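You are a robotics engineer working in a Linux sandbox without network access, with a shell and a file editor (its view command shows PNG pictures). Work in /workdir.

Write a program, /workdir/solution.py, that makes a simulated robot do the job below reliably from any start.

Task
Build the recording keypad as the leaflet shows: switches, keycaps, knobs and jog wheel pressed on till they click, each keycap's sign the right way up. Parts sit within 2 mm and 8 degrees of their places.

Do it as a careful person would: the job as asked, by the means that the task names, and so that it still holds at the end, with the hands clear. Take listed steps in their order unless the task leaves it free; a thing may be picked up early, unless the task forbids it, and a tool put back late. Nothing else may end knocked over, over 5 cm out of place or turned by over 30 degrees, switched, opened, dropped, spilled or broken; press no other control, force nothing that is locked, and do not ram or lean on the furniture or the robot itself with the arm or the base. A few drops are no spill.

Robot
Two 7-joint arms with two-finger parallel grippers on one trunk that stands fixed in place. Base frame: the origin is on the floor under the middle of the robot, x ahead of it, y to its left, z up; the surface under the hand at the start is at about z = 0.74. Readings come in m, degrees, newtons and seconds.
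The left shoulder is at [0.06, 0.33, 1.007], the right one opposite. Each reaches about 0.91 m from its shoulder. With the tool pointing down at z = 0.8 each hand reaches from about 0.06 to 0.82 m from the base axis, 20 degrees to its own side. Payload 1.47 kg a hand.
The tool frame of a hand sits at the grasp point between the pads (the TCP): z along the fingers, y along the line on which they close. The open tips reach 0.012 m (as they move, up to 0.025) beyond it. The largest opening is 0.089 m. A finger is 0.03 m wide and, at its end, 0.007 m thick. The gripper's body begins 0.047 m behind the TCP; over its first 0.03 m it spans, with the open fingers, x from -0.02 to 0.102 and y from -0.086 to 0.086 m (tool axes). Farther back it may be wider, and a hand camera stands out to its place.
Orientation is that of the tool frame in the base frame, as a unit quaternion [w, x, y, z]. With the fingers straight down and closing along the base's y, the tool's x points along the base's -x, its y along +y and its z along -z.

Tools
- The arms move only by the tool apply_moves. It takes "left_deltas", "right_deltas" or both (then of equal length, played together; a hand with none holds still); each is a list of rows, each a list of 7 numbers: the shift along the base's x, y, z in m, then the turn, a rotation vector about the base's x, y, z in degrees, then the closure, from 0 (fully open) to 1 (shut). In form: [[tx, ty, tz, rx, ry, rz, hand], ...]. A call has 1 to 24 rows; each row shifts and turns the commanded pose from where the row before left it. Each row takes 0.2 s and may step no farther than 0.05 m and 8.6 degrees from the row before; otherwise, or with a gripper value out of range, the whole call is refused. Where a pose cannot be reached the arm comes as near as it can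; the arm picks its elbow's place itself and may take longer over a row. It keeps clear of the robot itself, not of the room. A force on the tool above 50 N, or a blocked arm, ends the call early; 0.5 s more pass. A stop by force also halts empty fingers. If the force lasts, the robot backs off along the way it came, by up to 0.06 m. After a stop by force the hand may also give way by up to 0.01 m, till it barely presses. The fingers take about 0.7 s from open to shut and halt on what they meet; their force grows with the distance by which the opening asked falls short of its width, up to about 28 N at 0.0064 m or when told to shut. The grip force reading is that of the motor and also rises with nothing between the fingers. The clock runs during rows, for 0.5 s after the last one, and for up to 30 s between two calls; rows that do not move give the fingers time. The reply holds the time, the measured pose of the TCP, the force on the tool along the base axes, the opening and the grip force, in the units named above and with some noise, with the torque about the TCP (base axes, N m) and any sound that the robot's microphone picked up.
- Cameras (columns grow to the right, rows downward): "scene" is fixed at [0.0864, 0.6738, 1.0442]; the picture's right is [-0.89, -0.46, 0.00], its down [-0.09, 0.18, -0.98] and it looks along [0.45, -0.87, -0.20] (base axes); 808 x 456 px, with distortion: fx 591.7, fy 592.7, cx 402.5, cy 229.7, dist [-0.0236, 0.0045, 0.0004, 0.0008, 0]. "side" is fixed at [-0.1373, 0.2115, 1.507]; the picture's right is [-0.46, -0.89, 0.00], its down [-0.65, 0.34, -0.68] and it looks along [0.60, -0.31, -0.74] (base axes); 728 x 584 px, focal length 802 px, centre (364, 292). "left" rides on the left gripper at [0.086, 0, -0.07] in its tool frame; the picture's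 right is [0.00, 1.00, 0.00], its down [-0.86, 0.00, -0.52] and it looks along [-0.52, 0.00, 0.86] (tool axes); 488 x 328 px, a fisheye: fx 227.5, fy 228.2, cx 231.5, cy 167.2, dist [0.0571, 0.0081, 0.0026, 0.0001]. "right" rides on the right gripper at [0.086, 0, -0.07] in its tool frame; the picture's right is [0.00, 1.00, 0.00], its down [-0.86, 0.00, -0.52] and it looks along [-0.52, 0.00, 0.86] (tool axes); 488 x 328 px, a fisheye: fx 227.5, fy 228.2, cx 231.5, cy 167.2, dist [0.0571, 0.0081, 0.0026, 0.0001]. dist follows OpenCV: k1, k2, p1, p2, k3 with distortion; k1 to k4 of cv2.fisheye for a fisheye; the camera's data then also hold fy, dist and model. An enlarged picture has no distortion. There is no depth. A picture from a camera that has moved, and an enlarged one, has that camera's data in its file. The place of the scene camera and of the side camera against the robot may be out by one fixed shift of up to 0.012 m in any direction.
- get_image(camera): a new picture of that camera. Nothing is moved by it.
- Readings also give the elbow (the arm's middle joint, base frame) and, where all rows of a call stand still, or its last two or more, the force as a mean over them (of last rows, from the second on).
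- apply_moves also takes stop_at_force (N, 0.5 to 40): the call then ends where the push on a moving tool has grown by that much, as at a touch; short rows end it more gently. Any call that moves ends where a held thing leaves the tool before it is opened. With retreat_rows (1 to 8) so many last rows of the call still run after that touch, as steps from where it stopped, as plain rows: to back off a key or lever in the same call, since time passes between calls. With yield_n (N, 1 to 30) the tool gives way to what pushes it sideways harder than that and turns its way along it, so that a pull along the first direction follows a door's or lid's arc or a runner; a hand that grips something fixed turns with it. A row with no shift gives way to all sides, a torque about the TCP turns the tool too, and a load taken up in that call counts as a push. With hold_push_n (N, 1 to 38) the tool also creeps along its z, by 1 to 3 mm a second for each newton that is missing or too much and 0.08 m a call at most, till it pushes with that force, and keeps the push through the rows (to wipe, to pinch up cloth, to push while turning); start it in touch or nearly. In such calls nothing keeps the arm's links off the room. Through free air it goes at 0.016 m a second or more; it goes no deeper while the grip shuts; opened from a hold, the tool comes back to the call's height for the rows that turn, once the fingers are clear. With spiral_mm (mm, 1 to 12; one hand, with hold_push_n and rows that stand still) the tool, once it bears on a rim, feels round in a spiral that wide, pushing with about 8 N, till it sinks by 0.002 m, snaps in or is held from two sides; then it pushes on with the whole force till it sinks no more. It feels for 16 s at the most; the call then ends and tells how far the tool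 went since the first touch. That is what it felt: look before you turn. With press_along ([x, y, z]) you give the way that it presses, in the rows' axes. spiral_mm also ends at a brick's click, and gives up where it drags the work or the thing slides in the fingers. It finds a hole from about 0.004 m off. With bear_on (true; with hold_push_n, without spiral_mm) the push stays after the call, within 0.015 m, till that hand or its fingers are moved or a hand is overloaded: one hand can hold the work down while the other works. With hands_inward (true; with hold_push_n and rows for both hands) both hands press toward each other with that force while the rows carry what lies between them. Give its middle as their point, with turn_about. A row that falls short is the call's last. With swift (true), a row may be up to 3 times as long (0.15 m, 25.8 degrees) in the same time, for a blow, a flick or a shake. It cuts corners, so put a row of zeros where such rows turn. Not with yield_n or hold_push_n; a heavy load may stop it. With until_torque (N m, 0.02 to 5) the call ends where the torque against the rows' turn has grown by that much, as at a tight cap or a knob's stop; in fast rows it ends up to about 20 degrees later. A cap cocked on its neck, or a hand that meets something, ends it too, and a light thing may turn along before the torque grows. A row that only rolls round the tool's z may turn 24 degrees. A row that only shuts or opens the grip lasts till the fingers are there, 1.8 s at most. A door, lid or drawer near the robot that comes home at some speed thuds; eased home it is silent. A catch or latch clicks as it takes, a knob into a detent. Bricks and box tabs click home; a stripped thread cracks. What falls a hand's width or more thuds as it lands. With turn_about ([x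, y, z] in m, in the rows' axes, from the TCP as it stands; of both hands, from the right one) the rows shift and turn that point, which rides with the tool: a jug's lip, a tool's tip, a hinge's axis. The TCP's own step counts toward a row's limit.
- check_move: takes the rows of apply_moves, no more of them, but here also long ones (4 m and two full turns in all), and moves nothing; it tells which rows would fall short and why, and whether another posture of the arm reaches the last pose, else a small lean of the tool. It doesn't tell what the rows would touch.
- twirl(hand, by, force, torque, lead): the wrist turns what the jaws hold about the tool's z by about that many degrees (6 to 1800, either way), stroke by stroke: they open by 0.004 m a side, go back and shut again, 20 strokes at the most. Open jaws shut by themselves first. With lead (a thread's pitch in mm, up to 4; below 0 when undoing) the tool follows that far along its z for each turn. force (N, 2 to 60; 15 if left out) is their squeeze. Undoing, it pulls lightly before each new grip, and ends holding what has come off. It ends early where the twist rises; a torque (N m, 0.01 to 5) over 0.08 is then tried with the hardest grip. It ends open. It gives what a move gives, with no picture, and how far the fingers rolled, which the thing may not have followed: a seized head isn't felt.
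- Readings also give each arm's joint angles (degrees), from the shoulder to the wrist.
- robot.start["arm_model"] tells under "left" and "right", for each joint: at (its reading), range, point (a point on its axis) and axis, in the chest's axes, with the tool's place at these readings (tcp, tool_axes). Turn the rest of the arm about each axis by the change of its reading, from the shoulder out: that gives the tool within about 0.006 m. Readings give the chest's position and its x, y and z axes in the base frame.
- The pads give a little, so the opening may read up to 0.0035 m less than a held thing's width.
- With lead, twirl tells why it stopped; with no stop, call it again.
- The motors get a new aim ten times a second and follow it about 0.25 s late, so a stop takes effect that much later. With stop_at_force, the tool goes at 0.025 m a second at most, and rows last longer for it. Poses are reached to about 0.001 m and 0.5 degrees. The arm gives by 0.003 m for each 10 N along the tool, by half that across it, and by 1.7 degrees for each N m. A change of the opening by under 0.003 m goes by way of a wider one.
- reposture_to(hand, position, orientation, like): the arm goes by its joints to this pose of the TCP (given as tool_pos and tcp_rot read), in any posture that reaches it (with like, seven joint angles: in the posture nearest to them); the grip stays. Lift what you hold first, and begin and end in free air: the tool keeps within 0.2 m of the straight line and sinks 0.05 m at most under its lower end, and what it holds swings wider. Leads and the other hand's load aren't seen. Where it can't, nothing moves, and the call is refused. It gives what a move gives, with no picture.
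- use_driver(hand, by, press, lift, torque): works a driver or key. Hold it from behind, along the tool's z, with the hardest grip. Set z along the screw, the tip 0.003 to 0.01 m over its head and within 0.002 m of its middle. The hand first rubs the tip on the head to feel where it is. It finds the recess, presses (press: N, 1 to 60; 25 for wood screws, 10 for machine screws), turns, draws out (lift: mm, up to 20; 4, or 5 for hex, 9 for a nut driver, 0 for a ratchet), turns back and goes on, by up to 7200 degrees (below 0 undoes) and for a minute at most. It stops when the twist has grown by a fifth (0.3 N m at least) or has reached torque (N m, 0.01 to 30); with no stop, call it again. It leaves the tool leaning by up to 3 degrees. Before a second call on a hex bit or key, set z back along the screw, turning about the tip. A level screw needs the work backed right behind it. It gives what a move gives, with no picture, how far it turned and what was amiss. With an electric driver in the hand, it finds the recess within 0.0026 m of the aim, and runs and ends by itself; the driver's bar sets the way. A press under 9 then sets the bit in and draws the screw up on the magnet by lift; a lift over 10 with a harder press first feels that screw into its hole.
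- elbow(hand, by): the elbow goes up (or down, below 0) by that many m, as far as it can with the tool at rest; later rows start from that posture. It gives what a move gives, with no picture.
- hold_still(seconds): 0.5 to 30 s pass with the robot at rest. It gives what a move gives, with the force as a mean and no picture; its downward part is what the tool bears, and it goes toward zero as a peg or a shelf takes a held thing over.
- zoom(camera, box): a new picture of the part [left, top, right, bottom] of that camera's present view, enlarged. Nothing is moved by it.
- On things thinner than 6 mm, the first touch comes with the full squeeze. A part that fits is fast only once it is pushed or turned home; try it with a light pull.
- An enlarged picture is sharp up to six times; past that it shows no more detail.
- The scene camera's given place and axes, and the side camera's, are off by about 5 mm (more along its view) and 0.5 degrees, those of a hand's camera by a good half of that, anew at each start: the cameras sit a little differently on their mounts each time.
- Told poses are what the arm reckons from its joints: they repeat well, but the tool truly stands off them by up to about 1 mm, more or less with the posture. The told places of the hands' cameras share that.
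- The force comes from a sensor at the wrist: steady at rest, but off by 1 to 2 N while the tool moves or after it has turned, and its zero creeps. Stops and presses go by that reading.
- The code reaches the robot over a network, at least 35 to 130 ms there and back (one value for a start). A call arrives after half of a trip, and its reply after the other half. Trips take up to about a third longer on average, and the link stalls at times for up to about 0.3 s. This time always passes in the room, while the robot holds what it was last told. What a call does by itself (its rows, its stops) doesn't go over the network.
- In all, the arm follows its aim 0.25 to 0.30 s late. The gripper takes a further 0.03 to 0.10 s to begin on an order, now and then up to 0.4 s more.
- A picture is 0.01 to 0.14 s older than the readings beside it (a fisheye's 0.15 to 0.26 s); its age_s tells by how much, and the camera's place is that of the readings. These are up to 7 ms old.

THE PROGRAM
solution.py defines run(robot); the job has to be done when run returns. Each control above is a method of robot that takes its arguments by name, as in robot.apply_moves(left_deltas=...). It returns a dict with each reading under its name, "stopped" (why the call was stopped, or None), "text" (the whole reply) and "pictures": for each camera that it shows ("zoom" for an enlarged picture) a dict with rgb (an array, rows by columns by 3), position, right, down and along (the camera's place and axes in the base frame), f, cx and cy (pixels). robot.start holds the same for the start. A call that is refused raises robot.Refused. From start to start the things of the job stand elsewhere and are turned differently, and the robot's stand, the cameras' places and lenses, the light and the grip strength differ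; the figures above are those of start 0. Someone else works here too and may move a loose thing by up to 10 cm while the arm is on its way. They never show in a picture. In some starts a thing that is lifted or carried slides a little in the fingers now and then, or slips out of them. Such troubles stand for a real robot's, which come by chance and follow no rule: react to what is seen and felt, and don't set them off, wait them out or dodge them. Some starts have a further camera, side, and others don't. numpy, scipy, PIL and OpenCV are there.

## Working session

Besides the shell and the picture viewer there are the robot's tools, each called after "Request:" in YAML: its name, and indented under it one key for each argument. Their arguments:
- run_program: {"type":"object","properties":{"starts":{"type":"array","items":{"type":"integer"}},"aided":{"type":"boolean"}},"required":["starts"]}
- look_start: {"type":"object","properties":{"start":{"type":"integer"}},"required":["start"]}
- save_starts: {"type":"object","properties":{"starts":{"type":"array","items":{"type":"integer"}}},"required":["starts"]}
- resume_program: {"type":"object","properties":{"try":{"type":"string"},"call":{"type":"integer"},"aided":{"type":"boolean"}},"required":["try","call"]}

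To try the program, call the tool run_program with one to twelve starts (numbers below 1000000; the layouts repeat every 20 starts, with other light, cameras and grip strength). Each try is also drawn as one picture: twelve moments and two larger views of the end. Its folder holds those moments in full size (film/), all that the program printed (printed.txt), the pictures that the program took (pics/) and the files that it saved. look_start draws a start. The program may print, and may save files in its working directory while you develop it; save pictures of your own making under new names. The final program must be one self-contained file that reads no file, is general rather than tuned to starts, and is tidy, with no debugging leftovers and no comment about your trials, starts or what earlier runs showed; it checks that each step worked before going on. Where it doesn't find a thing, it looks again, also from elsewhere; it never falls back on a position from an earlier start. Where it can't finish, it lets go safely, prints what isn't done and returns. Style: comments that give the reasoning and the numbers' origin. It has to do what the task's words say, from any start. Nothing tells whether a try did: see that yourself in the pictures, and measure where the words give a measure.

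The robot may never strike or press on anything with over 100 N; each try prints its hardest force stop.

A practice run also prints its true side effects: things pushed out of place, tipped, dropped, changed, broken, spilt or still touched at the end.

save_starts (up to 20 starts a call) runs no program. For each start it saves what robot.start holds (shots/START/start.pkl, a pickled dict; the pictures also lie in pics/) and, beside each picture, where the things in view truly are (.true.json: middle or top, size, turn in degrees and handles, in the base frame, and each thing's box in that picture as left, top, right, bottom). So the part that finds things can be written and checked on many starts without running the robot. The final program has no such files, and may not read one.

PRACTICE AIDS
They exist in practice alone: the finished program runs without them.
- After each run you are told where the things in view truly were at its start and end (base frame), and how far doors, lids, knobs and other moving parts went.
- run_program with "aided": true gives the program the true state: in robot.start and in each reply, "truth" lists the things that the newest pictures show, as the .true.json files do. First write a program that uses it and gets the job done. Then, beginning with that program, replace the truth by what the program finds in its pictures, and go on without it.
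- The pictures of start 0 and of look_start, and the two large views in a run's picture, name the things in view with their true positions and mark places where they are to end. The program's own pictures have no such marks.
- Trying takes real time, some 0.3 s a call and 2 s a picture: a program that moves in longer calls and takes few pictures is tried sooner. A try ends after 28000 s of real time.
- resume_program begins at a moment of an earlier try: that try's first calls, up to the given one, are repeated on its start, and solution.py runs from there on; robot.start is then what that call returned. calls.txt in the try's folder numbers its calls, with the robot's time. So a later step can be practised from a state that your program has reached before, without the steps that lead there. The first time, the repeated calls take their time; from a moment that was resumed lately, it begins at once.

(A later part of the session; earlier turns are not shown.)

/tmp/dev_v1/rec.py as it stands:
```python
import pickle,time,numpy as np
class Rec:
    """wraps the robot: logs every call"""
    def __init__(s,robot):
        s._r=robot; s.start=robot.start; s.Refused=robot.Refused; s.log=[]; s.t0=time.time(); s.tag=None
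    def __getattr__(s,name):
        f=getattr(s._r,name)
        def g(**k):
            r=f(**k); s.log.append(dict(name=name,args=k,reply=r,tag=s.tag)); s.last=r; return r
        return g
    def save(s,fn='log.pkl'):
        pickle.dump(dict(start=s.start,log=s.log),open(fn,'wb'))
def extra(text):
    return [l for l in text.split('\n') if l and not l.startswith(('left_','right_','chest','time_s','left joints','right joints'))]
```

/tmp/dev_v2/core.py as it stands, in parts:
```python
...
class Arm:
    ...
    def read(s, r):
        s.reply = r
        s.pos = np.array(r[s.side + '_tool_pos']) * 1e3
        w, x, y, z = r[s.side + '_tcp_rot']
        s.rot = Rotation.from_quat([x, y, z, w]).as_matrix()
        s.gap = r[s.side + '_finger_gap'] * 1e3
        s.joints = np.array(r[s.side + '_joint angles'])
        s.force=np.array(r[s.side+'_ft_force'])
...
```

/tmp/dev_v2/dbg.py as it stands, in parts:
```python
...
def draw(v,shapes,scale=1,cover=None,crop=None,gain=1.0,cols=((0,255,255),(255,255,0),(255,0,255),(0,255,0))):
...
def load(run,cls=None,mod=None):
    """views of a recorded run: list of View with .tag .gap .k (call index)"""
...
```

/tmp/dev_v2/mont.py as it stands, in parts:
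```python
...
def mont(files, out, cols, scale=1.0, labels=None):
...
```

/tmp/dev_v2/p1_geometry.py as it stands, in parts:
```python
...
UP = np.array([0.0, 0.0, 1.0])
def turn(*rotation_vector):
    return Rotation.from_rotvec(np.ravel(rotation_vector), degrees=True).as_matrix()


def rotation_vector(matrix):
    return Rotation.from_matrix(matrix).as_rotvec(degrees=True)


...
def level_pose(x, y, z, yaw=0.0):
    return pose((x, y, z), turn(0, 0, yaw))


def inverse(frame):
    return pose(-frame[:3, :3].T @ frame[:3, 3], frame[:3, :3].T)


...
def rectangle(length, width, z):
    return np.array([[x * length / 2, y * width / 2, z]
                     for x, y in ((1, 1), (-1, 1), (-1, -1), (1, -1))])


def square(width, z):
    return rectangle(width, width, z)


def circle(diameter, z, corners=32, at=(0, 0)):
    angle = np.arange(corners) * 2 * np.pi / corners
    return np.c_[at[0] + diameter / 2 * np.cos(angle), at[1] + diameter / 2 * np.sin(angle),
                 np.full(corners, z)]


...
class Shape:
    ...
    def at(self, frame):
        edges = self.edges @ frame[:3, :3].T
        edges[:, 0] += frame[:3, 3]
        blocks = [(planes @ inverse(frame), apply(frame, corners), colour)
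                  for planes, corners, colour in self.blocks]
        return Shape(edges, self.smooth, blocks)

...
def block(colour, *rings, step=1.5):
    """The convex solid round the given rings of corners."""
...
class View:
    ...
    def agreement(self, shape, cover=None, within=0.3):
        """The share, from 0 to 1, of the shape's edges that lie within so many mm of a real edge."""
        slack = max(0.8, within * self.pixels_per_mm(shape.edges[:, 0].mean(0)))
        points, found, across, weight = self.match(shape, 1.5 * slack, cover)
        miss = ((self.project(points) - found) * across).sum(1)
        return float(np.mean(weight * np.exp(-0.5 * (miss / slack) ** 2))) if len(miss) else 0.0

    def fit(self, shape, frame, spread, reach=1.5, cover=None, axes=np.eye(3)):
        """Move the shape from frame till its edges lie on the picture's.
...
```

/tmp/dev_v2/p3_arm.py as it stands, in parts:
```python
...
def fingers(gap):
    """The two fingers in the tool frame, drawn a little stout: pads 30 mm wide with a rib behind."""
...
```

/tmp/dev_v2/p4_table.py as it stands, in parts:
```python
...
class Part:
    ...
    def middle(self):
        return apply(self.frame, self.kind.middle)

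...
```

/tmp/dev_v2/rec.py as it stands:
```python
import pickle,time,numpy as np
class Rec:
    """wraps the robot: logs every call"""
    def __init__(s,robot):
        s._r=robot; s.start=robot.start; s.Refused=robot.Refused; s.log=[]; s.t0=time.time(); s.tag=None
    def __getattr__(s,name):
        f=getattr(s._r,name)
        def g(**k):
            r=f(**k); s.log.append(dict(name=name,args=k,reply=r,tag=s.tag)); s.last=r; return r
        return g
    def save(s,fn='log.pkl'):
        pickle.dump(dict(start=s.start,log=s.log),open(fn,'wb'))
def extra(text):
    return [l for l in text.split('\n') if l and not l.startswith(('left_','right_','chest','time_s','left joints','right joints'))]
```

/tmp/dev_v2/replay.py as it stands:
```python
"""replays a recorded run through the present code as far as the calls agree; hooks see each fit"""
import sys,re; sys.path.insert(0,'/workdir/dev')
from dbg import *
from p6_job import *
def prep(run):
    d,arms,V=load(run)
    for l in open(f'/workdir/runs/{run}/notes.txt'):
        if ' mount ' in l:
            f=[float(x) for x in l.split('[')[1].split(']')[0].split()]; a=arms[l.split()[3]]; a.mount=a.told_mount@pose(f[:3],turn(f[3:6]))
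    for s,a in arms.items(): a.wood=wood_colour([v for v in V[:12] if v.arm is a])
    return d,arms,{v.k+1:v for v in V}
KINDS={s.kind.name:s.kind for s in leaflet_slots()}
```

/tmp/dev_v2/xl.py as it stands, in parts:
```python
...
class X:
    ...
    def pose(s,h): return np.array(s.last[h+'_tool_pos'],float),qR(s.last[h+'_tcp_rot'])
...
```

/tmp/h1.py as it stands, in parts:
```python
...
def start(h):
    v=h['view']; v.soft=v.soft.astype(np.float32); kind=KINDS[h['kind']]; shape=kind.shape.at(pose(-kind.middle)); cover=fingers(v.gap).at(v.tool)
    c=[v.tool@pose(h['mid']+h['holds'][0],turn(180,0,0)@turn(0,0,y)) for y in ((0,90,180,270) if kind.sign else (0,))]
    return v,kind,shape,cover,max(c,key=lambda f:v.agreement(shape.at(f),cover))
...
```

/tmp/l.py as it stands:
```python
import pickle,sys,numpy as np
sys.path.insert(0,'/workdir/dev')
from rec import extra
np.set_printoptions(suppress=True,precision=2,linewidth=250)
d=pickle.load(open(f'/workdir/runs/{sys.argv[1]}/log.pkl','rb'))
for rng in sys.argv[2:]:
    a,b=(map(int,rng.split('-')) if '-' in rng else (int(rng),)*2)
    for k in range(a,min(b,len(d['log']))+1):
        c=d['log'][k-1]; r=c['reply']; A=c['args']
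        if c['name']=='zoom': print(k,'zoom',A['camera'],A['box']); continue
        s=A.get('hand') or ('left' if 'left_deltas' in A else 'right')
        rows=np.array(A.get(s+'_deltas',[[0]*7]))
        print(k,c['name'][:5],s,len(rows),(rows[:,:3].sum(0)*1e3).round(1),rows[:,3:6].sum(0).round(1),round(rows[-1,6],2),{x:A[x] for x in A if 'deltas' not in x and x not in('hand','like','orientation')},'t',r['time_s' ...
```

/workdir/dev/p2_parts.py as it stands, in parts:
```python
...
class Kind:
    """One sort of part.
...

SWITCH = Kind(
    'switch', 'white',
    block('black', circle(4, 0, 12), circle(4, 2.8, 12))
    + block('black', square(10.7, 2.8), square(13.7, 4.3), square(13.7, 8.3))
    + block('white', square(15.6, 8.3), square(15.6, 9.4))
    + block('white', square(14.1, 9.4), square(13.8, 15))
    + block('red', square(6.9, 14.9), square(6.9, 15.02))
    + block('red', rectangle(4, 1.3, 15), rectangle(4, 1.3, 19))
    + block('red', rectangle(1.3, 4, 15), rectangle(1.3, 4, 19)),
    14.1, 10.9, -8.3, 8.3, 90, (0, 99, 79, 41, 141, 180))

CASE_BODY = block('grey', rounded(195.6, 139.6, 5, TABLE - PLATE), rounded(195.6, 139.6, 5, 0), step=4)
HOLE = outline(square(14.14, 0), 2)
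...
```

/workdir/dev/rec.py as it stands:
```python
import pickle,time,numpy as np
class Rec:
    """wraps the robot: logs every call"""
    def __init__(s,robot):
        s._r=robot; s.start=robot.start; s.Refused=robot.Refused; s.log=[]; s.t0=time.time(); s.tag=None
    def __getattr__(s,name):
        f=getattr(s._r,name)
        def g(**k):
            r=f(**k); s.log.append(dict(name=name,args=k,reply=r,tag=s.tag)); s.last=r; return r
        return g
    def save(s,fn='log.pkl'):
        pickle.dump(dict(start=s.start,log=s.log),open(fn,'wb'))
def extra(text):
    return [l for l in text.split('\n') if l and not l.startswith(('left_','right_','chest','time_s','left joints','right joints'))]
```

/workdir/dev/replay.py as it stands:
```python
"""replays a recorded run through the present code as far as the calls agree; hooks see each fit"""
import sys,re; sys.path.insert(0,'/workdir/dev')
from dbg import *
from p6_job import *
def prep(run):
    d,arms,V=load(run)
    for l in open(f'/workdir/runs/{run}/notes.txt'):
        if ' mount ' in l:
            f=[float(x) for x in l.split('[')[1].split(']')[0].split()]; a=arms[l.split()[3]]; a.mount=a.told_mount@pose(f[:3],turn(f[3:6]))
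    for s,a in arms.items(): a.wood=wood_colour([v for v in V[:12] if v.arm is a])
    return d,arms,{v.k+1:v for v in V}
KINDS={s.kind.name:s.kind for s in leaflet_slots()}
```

View /workdir/view/v.png

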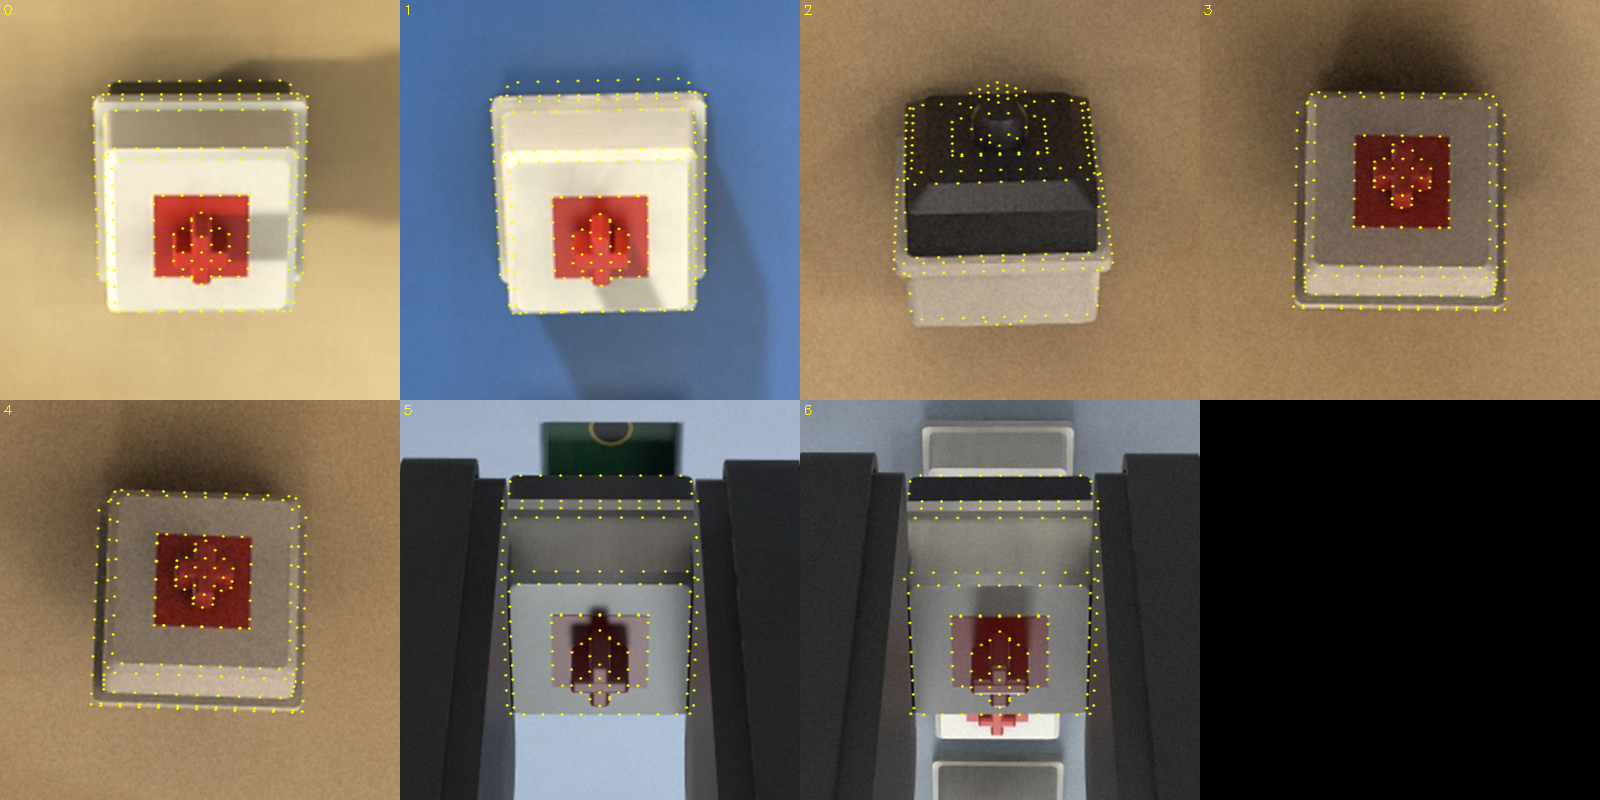

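```bash
cd /workdir; python3 - <<'E'
p='/workdir/dev/p2_parts.py'; s=open(p).read()
a=s.index("SWITCH = Kind("); b=s.index("CASE_BODY =")
s=s[:a]+'''SWITCH = Kind(
    'switch', 'white',
    block('black', circle(4, 0, 12), circle(4, 2.4, 12))
    + block('black', square(10.8, 2.4), square(13.7, 3.7), square(13.7, 8))
    + block('white', square(15.7, 8), square(15.7, 8.8))
    + block('white', square(14, 8.8), square(13.9, 14.6), square(12.8, 15.3))
    + block('red', square(6.9, 15.2), square(6.9, 15.32))
    + block('red', rectangle(4, 1.4, 15.3), rectangle(4, 1.4, 18.7))
    + block('red', rectangle(1.4, 4, 15.3), rectangle(1.4, 4, 18.7)),
    14.1, 10.9, -8.0, 8.0, 90, (0, 98, 77, 41, 142, 180))

'''+s[b:]
open(p,'w').write(s)
E
cat > /tmp/s4.py <<'E'
import sys,json,glob; sys.path.insert(0,'/workdir/dev'); sys.path.insert(0,'/tmp')
from h1 import *
I=pickle.load(open('/tmp/insp.pkl','rb')); R={}
for h in I:
    st=int(h['run'].split('start')[1])%20
    T=[t for f in glob.glob(f'/workdir/shots/{st}/pics/*.true.json') for t in json.load(open(f))['things']]
    t=min(T,key=lambda t:np.linalg.norm(np.array(t['centre'][:2])*1e3-h['mid'][:2])); c=np.array(t['centre'])*1e3
    if h['tilt'] or np.linalg.norm((c-h['mid'])[:2])>2: continue
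    v=h['view']; v.soft=v.soft.astype(np.float32); k=KINDS[h['kind']]; cover=fingers(v.gap).at(v.tool)
    z=740 if h['mid'][2]<752 else 745
    f=v.fit(k.shape,level_pose(*h['mid'][:2],z,h['yaw']),np.array((1,1,.05,0,0,2.)),.8,cover)
    f2=v.fit(k.shape,f,np.array((3,3,3,0,0,2.)),.6,cover)
    R.setdefault((k.name[-6:],z),[]).append([(f[:3,3]-c)@v.tool[:3,0],(h['mid']-c)@v.tool[:3,0],(f[:3,3]-c)@v.tool[:3,1],f2[2,3]-z,v.agreement(k.shape.at(f),cover)])
for g,r in R.items(): r=np.array(r); print(g,len(r),'mean',r.mean(0),'sd',r.std(0))
E
timeout 500 python3 /tmp/s4.py
```

```text
('switch', 740) 35 mean [-0.3  -0.02  0.14  0.01  0.8 ] sd [0.65 0.63 0.5  0.5  0.04]
('switch', 745) 27 mean [-0.41 -0.14  0.16  0.13  0.8 ] sd [0.71 0.7  0.45 0.33 0.03]
('keycap', 740) 54 mean [-0.14 -0.16 -0.06 -0.48  0.9 ] sd [0.65 0.65 0.56 0.31 0.03]
```

```bash
cd /workdir; python3 - <<'E'
p='/workdir/dev/p2_parts.py'; s=open(p).read()
a=s.index("SWITCH = Kind("); b=s.index("CASE_BODY =")
s=s[:a]+'''SWITCH = Kind(
    'switch', 'white',
    block('black', circle(4, 0, 12), circle(4, 2.3, 12))
    + block('black', square(10.8, 2.3), square(13.7, 3.5), square(13.7, 7.8))
    + block('white', square(15.7, 7.8), square(15.7, 8.6))
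    + block('white', square(14, 8.6), square(13.9, 14.4), square(12.8, 15.1))
    + block('red', square(6.9, 15), square(6.9, 15.12))
    + block('red', rectangle(4, 1.4, 15.1), rectangle(4, 1.4, 18.5))
    + block('red', rectangle(1.4, 4, 15.1), rectangle(1.4, 4, 18.5)),
    14.1, 10.9, -8.0, 8.0, 90, (0, 98, 77, 41, 142, 180))

'''+s[b:]
open(p,'w').write(s)
E
cat > /tmp/h4.py <<'E'
import sys; sys.path.insert(0,'/workdir/dev'); sys.path.insert(0,'/tmp')
from h1 import *
T={}
for i,h in enumerate(H):
    slid=abs(h['holds'][0][0])>0.85
    v,kind,shape,cover,f0=start(h); middle=inverse(v.tool)@f0; middle[:3,3]=h['mid']+[0,0,.25*(kind is SWITCH)]
    def fitted(slide,pitch,spread):
        frame = v.tool @ pose(middle[:3, 3] + slide * UP, turn(0, pitch, 0) @ middle[:3, :3])
        frame = v.fit(shape, frame, np.array(spread), 2.0, cover, v.tool[:3, :3]); f=inverse(v.tool) @ frame
        rv=rotation_vector(f[:3,:3]@middle[:3,:3].T)
        return v.agreement(shape.at(frame), cover), (f-middle)[:3,3], rv
    a=max((fitted(s,0,(2,.2,.3,.3,1,.4)) for s in (0,)),key=lambda r:r[0])
    b=max((fitted(s,p,(4,.2,4,1,6 if p else 1.5,.4)) for s in (0,-1.5,1.5,-3,3,6) for p in (0,-12,12,-25,25)),key=lambda r:r[0]-0.004*np.linalg.norm(r[2]))
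    p=h['presses'][-1][1] if h['presses'] else np.zeros(3); T.setdefault(kind.name[-4:],[]).append(a[0])
    if b[0]>a[0]+.04 or abs(p[2])>1.2 or abs(b[1][2])>1.5: print(h['run'][4:],kind.name[:8],'tight %.2f'%a[0],a[1][::2].round(1),'loose %.2f'%b[0],b[1][::2].round(1),b[2].round(1),p)
for k,t in T.items(): print(k,np.percentile(t,[0,10,50]))
E
timeout 570 python3 /tmp/h4.py
```

```text
start2 switch tight 0.76 [-0.6 -0. ] loose 0.80 [-1.8  1.3] [-0.1  0.2  0.1] [ 0.2 -0.1  0.4]
start2 switch tight 0.51 [ 0.8 -0. ] loose 0.77 [-1.6 -0.7] [-0.1 -0.1  0.1] [ 0.2 -0.2  0.2]
start2 gold kno tight 0.80 [ 0.7 -0. ] loose 0.87 [ 1.4 -0.7] [0.2 0.1 0. ] [-0.1 -0.3  0. ]
start8 switch tight 0.49 [-0.1  0. ] loose 0.77 [-3.3  0.2] [0.1 0.1 0.1] [0.5 0.5 1.1]
start8 teal kno tight 0.78 [1.7 0.1] loose 0.83 [0.8 1. ] [-0.  -0.4 -0. ] [-0.1  0.5 -0.1]
start0 switch tight 0.52 [-0.5 -0. ] loose 0.81 [-2.2  0.2] [ 0.5  0.1 -0. ] [ 0.2 -0.   0.9]
start0 switch tight 0.51 [0. 0.] loose 0.80 [-1.7  0.1] [-0.   0.1  0. ] [ 0.  -0.2  0.6]
start0 switch tight 0.76 [-0.2  0. ] loose 0.82 [-1.9  1.9] [ 0.1  0.3 -0. ] [-0.2  0.4 -0.2]
start0 switch tight 0.74 [0.4 0. ] loose 0.80 [-1.2  1.7] [ 0.4  0.2 -0.1] [ 0.1 -0.6  0.1]
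start0 teal kno tight 0.83 [0.7 0.1] loose 0.88 [-0.3  0.9] [ 0.1 -0.4 -0. ] [ 0.1 -0.1 -0.2]
start0 pink kno tight 0.81 [0.5 0.1] loose 0.87 [-0.6  1.1] [ 0.1 -0.6  0. ] [0.4 0.1 0.4]
start1 switch tight 0.74 [-0.4  0. ] loose 0.77 [-1.7  1.5] [-0.1  0.5  0.1] [0.5 0.6 0.8]
start1 switch tight 0.78 [0.2 0. ] loose 0.82 [-1.5  2.1] [-0.   0.7  0. ] [ 0.7 -0.1  1.3]
start1 switch tight 0.55 [-1.1  0. ] loose 0.79 [-1.7 -0.2] [0.1 0.2 0. ] [-0.1 -0.1  0.1]
start1 green ke tight 0.62 [1.9 0.1] loose 0.82 [-0.2  2.8] [0.1 0.5 0. ] [ 1.7 -0.1  2.6]
start1 gold kno tight 0.79 [-1.7 -0.1] loose 0.88 [-0.5 -1.4] [0.2 0.  0. ] [ 0.5 -0.6  8.6]
start1 jog whee tight 0.62 [-0.7 -0.1] loose 0.78 [ 0.4 -1.2] [ 0.2  0.3 -0. ] [ 0.1 -0.2  0.6]
start20 switch tight 0.71 [-0.3  0. ] loose 0.72 [-0.7  0.5] [-0.3  0.3  0.1] [-0.1  0.3  2.1]
start20 blue key tight 0.70 [-0.2  0. ] loose 0.75 [-0.1 -0.1] [ 0.1 -0.3  0. ] [ 0.1 -0.  -0.5]
start20 gold kno tight 0.61 [-1.7 -0. ] loose 0.84 [ 0.2 -2.4] [ 0.1 -0.1  0. ] [ 1.6 -1.2 -2. ]
start3 switch tight 0.44 [-0.  0.] loose 0.77 [-1.9  0.4] [-0.3 -0.2  0. ] [-0.2  0.2 -0.1]
start3 orange k tight 0.80 [-0.3 -0. ] loose 0.80 [ 0.8 -1.1] [ 0.2 -0.   0. ] [ 0.2 -0.9 -1.4]
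start3 jog whee tight 0.81 [-0.4 -0.3] loose 0.85 [ 0.2 -0.8] [0.1 0.1 0. ] [-0.2 -0.1  1.1]
start4 purple k tight 0.79 [0.6 0. ] loose 0.84 [-0.   0.7] [-0.2  0.1  0.1] [ 0.   0.1 -0.4]
start4 teal kno tight 0.80 [0.4 0. ] loose 0.85 [-0.3  0.6] [ 0.1 -0.6  0. ] [ 0.5 -0.4  0.1]
start5 switch tight 0.48 [0.4 0. ] loose 0.80 [-1.9  0. ] [-0.   0.6  0. ] [ 0.4 -0.1  0.4]
start5 switch tight 0.79 [0.3 0. ] loose 0.80 [-0.7  1.2] [0.  0.3 0. ] [ 0.3 -0.3  2.8]
start5 white ke tight 0.69 [1.1 0.1] loose 0.87 [-0.8  2.4] [-0.2  0.4  0. ] [-0.1  1.3  1.7]
start5 green ke tight 0.83 [-0.6 -0. ] loose 0.88 [ 0.3 -0.9] [0.1 0.3 0. ] [-0.3 -0.4  0.1]
start5 gold kno tight 0.83 [0.8 0.1] loose 0.89 [-0.1  0.9] [ 0.1 -0.4  0. ] [-0.1 -0.3  0.4]
itch [0.44 0.59 0.76]
ycap [0.62 0.72 0.81]
knob [0.61 0.79 0.83]
heel [0.62 0.72 0.82]
```

```bash
cd /workdir; cat > /tmp/h6.py <<'E'
import sys; sys.path.insert(0,'/workdir/dev'); sys.path.insert(0,'/tmp')
from h1 import *
ims=[];lab=[]
for i,h in enumerate(H):
    if h['kind']!='switch': continue
    v,kind,shape,cover,f0=start(h); middle=inverse(v.tool)@f0; middle[:3,3]=h['mid']+[0,0,.25*(kind is SWITCH)]
    def fitted(x,spread):
        frame = v.tool @ pose(middle[:3, 3] + [x,0,0],  middle[:3, :3])
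        frame = v.fit(shape, frame, np.array(spread), 1.0, cover, v.tool[:3, :3]); f=inverse(v.tool) @ frame
        return v.agreement(shape.at(frame), cover), (f-middle)[:3,3], frame
    b=max((fitted(x,(2,.2,.1,.3,1,.4)) for x in (0,-1,1,-2,2,-3,3)),key=lambda r:r[0])
    if abs(b[1][0])>1.3:
        L=open(f"/workdir/runs/{h['run']}/notes.txt").read().splitlines(); j=[k for k,l in enumerate(L) if l.startswith(f"{h['k']} ")][0]
        print(h['run'],h['k'],round(b[0],2),b[1],'|',*[re.sub(' +',' ',l)[8:75] for l in L[j-2:j+1]],h['presses'])
        ims.append(draw(v,[shape.at(b[2])],cover=cover,crop=(b[2][:3,3],17,380),gain=1.2)); lab.append(f"{h['run']} {h['k']}")
mont(ims[:8],'/workdir/view/v.png',4,1,lab)
E
timeout 570 python3 /tmp/h6.py
```

```text
011_start2 123 0.77 [-2.21  0.07 -0.  ] |  plan left 0.6 seat [537. 245. 781.] tw 100 lean 0 [392. 28. 754.]   grip 14.0 [-0.1 -0.1 -1.2] [-109 -43 116 121 52 51 65]  hold 0.63 [-0.3 0. -0. ] [-0. -0.3 0. ] gap 14.0 [(True, array([ 0.2, -0.2,  0.2]))]
011_start8 97 0.76 [-3.09  0.18  0.  ] | plan right 1.6 seat [439. 231. 781.] tw 30 lean 0 [461. 56. 754.] 4 grip 14.0 [-0.3 1.3 -0.2] [ 41 57 25 66 -24 62 -18] hold 0.48 [-0.5 0.1 -0.6] [0.9 3.5 0.1] gap 14.0 [(True, array([0.5, 0.5, 1.1]))]
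012_start0 49 0.81 [-2.02  0.12  0.  ] | lan right 0.5 seat [370. 69. 776.] tw -110 lean 0 [399. -31. 754.]  rip 14.1 [ 0.6 -0.4 -0.6] [ 13 31 41 119 -31 41 132] old 0.69 [-0.2 0.1 0. ] [ 0.1 -0.1 -0.1] gap 14.1 [(True, array([ 0.2, -0. ,  0.9]))]
012_start0 74 0.8 [-1.63  0.02  0.  ] | plan right 0.3 seat [304. 83. 776.] tw -64 lean 0 [373. -31. 754.]  grip 14.1 [ 0.4 -0. -0.7] [ 11 30 49 125 -36 40 90] hold 0.67 [0.1 0. 0. ] [-0. -0.2 0. ] gap 14.1 [(True, array([ 0. , -0.2,  0.6]))]
012_start1 152 0.79 [-1.91  0.07  0.  ] |  plan left 0.6 seat [583. 293. 781.] tw 96 lean 0 [542. 120. 754.]   grip 13.9 [ 0.3 0.8 -0.6] [-12 27 17 116 -12 39 104]  hold 0.67 [-0.1 0. -0.1] [ 0. -0.1 -0. ] gap 13.9 [(True, array([-0.1, -0.1,  0.1]))]
012_start20 66 0.7 [-1.4   0.16  0.01] | plan right 0.3 seat [260. 135. 776.] tw -54 lean 0 [372. -31. 754.] grip 14.1 [0.8 0.7 0.3] [ 22 34 47 118 -36 43 79] hold 0.59 [ 0. 0.1 -0.1] [ 0. -0.2 -0. ] gap 14.1 [(True, array([-0.2, -0.1,  0.1]))]
012_start3 103 0.76 [-1.65 -0.02  0.01] | plan left 0.3 seat [320. 120. 776.] tw -62 lean 0 [576. 59. 754.] -  grip 14.1 [ 0.6 -0.4 -0.4] [ -6 -2 45 157 4 25 -65]  hold 0.65 [-0.3 -0. -0.1] [-0. -0.4 0.1] gap 14.1 [(True, array([-0.2,  0.2, -0.1]))]
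012_start5 117 0.8 [-1.9   0.05  0.  ] |  plan left 0.3 seat [487. 214. 781.] tw -75 lean 0 [448. 104. 754.]  grip 13.9 [ 0.3 -0.6 -0.9] [-14 16 29 134 -15 32 -64]  hold 0.7 [-0.1 0. 0.1] [-0. 0.1 0.1] gap 13.9 [(True, array([ 0.4, -0.1,  0.4]))]
```

```bash
cd /workdir; sed -n '/^378 /,/^410 /p' runs/012_start1/notes.txt | cut -c1-200; python3 /tmp/l.py 012_start1 379-385 | cut -c1-420; grep -h TROUBLE runs/01[012]*/notes.txt | cut -c1-130
```

```text
378 t517 inspect gold knob 0.78 (([ 506.5, -143.2,  748.6]), 0, 0)
378 t517 plan left 0.2 seat [ 506. -143.  770.] tw -73 lean 0 [577.  23. 762.] -66 [ 0.   0.  21.3]
381 t522 grip 17.7 [0.3 0.4 0.3] [ 23  54  34  77 -32  58 -56]
382 t525 TROUBLE stopped in row 11 (left hand): the held thing left the tool; the commanded pose is now the measured one
406 t549 survey [515.18  77.04 762.  ] 173.4 teal k:0.69@672,281 pink k:0.69@732,348 jog wh:0.58@677,-158 gold k:0.50@544,-56
408 t559 inspect gold knob 0.73 (([544.5, -55.4, 748.6]), 0, 0)
408 t559 plan left 0.2 seat [544. -55. 770.] tw -51 lean 0 [577.  23. 762.] -66 [ 0.   0.  21.3]
411 t564 grip 17.7 [-0.1  0.4 -0.3] [ 18  46  26  88 -24  51 -38]
413 t566 hold 0.67 [-0.4  0.   0.1] [ 0.   0.3 -0. ] gap 17.7
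414 t566 case 0.67 [514.6  77.2 762. ] 173.4
420 t574 press True [-0.4 -0.7] [ 0.   0.1 -0. ] [0.3 0.2 0.3] True
423 t576 case 0.67 [514.6  77.1 761.9] 173.3
423 t576 home gold knob 0.7 [-0.  -0.1  0. ] -0.0
425 t579 inspect teal knob 0.75 (([671. , 280.7, 748.6]), 0, 0)
425 t579 plan left 0.3 seat [671. 281. 770.] tw -55 lean 0 [535.  27. 762.] -64 [ 0.   0.  21.3]
428 t584 grip 17.7 [ 0.1 -0.5  0.4] [ -8  43  16  91 -14  49 -47]
430 t588 hold 0.66 [-0.   0.   0.2] [0.  0.4 0. ] gap 17.7
431 t588 case 0.67 [514.6  77.1 762. ] 173.4
437 t594 press False [ 0.3 -0.4] [ 0.1 -0.5  9.3] [-0.2  0.2  0.1] True
440 t597 hold 0.63 [-0.5 -0.   0.1] [-0.5 -3.3  0. ] gap 17.7
441 t597 case 0.68 [514.6  77.  762.1] 173.4
447 t604 press True [-0.3  0.6] [ 0.1  0.5 -0.3] [-1.   1.5  4.1] False
451 t608 case 0.68 [514.7  77.1 761.2] 173.4
451 t608 home teal knob 0.65 [-0.1 -0.2 -0. ] 0.0
453 t611 inspect pink knob 0.78 (([731.4, 346.8, 748.6]), 0, 0)
453 t611 plan left 0.4 seat [731. 347. 770.] tw -61 lean 0 [493.  32. 762.] -62 [ 0.   0.  21.3]
456 t616 grip 17.7 [-0.  -0.   0.5] [-10  54  14  70 -13  58 -56]
458 t620 hold 0.65 [0.2 0.  0.1] [ 0.  -0.1  0. ] gap 17.7
459 t620 case 0.68 [514.6  77.3 761.7] 173.4
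462 t626 press True [ 0.1 -0.2] [-0.2  0.2  0.4] [-2.5  1.8  6.8] False
466 t628 case 0.66 [514.6  77.2 761.9] 173.4
466 t628 home pink knob 0.67 [-0.1 -0.3 -0. ] 0.0
470 t638 inspect jog wheel 0.75 (([ 676.9, -157.8,  748. ]), 0, 0)
470 t638 plan right 0.4 seat [ 677. -158.  769.] tw -76 lean 0 [457. 106. 762.] -84 [ 0.   0.  20.6]
473 t644 grip 43.5 [ 0.2  0.2 -0.5] [ -4  50  27  81 -25  54  89]
475 t648 hold 0.73 [ 0.1  0.1 -0.3] [ 0.1  0.2 -0. ] gap 43.5
476 t648 case 0.79 [514.8  77.9 761.8] 173.2
482 t655 press True [ 0.5 -0.7] [ 0.1 -0.2  0.6] [ 0.1 -0.2 -0.3] True
485 t658 case 0.72 [514.8  77.9 762.4] 172.9
485 t658 home jog wheel 0.77 [ 0.1 -0.  -0. ] -0.0
379 apply left 3 [-0.  -0.5 -7.5] [0. 0. 0.] 0.72 {} t 518.1 pos [ 506.8 -142.8  822. ] F [0.0, -0.2, 0.2] gap 24.9 J [ 22  50  36  76 -31  63 -58] []
380 apply left 11 [ -0.3  -0.4 -52.1] [0. 0. 0.] 0.72 {'stop_at_force': 4} t 521.0 pos [ 507.2 -143.3  770.4] F [0.2, -0.7, 0.0] gap 24.9 J [ 23  54  34  77 -32  58 -56] []
381 apply left 1 [0. 0. 0.] [0. 0. 0.] 1.0 {} t 522.0 pos [ 506.8 -142.8  770.2] F [0.1, -0.5, -0.2] gap 17.7 J [ 23  54  34  77 -32  58 -56] []
382 apply left 11 [ 70.2 166.2  57.1] [ 0.1  0.1 23.4] 1.0 {} t 524.8 pos [576.8  23.7 827.8] F [0.1, -0.1, -0.1] gap 0.0 J [  3  39  34  93 -25  56 -51] ['stopped in row 11 (left hand): the held thing left the tool; the commanded pose is now the measured one']
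383 apply left 1 [0. 0. 0.] [0. 0. 0.] 0.92 {} t 525.9 pos [576.8  23.5 827.8] F [0.3, -0.3, -0.1] gap 8.1 J [  3  39  34  93 -25  56 -51] []
384 apply left 3 [0. 0. 0.] [0. 0. 0.] 0.92 {} t 527.1 pos [576.8  23.5 827.8] F [0.4, -0.2, -0.1] gap 8.1 J [  3  39  34  93 -25  56 -51] []
385 apply left 5 [  0.    0.  222.2] [0. 0. 0.] 0.92 {} t 528.7 pos [ 576.4   23.7 1048.8] F [0.3, -0.1, -0.7] gap 8.1 J [  6  30  38  69 -18  87 -56] []
113 t180 TROUBLE the hand touched something on its way down
120 t189 TROUBLE the hand touched something on its way down
128 t202 TROUBLE the hand touched something on its way down
135 t211 TROUBLE the hand touched something on its way down
143 t224 TROUBLE the hand touched something on its way down
150 t234 TROUBLE the hand touched something on its way down
158 t247 TROUBLE the hand touched something on its way down
165 t256 TROUBLE the hand touched something on its way down
173 t269 TROUBLE the hand touched something on its way down
180 t279 TROUBLE the hand touched something on its way down
187 t290 TROUBLE the hand touched something on its way down
194 t300 TROUBLE the hand touched something on its way down
201 t311 TROUBLE the hand touched something on its way down
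208 t321 TROUBLE the hand touched something on its way down
216 t334 TROUBLE the hand touched something on its way down
223 t343 TROUBLE the hand touched something on its way down
230 t355 TROUBLE the hand touched something on its way down
237 t364 TROUBLE the hand touched something on its way down
244 t376 TROUBLE the hand touched something on its way down
251 t385 TROUBLE the hand touched something on its way down
256 t396 TROUBLE the arm fell short
259 t399 TROUBLE the arm fell short
262 t402 TROUBLE the arm fell short
271 t416 TROUBLE the hand touched something on its way down
297 t446 TROUBLE the switch has slid too far in the fingers
306 t427 TROUBLE the fingers did not close on the gold knob
295 t399 TROUBLE the fingers did not close on the green keycap
346 t476 TROUBLE the gold knob has slid too far in the fingers
382 t525 TROUBLE stopped in row 11 (left hand): the held thing left the tool; the commanded pose is now the measured one
81 t127 TROUBLE the fingers did not close on the switch
271 t382 TROUBLE the fingers did not close on the black keycap
```

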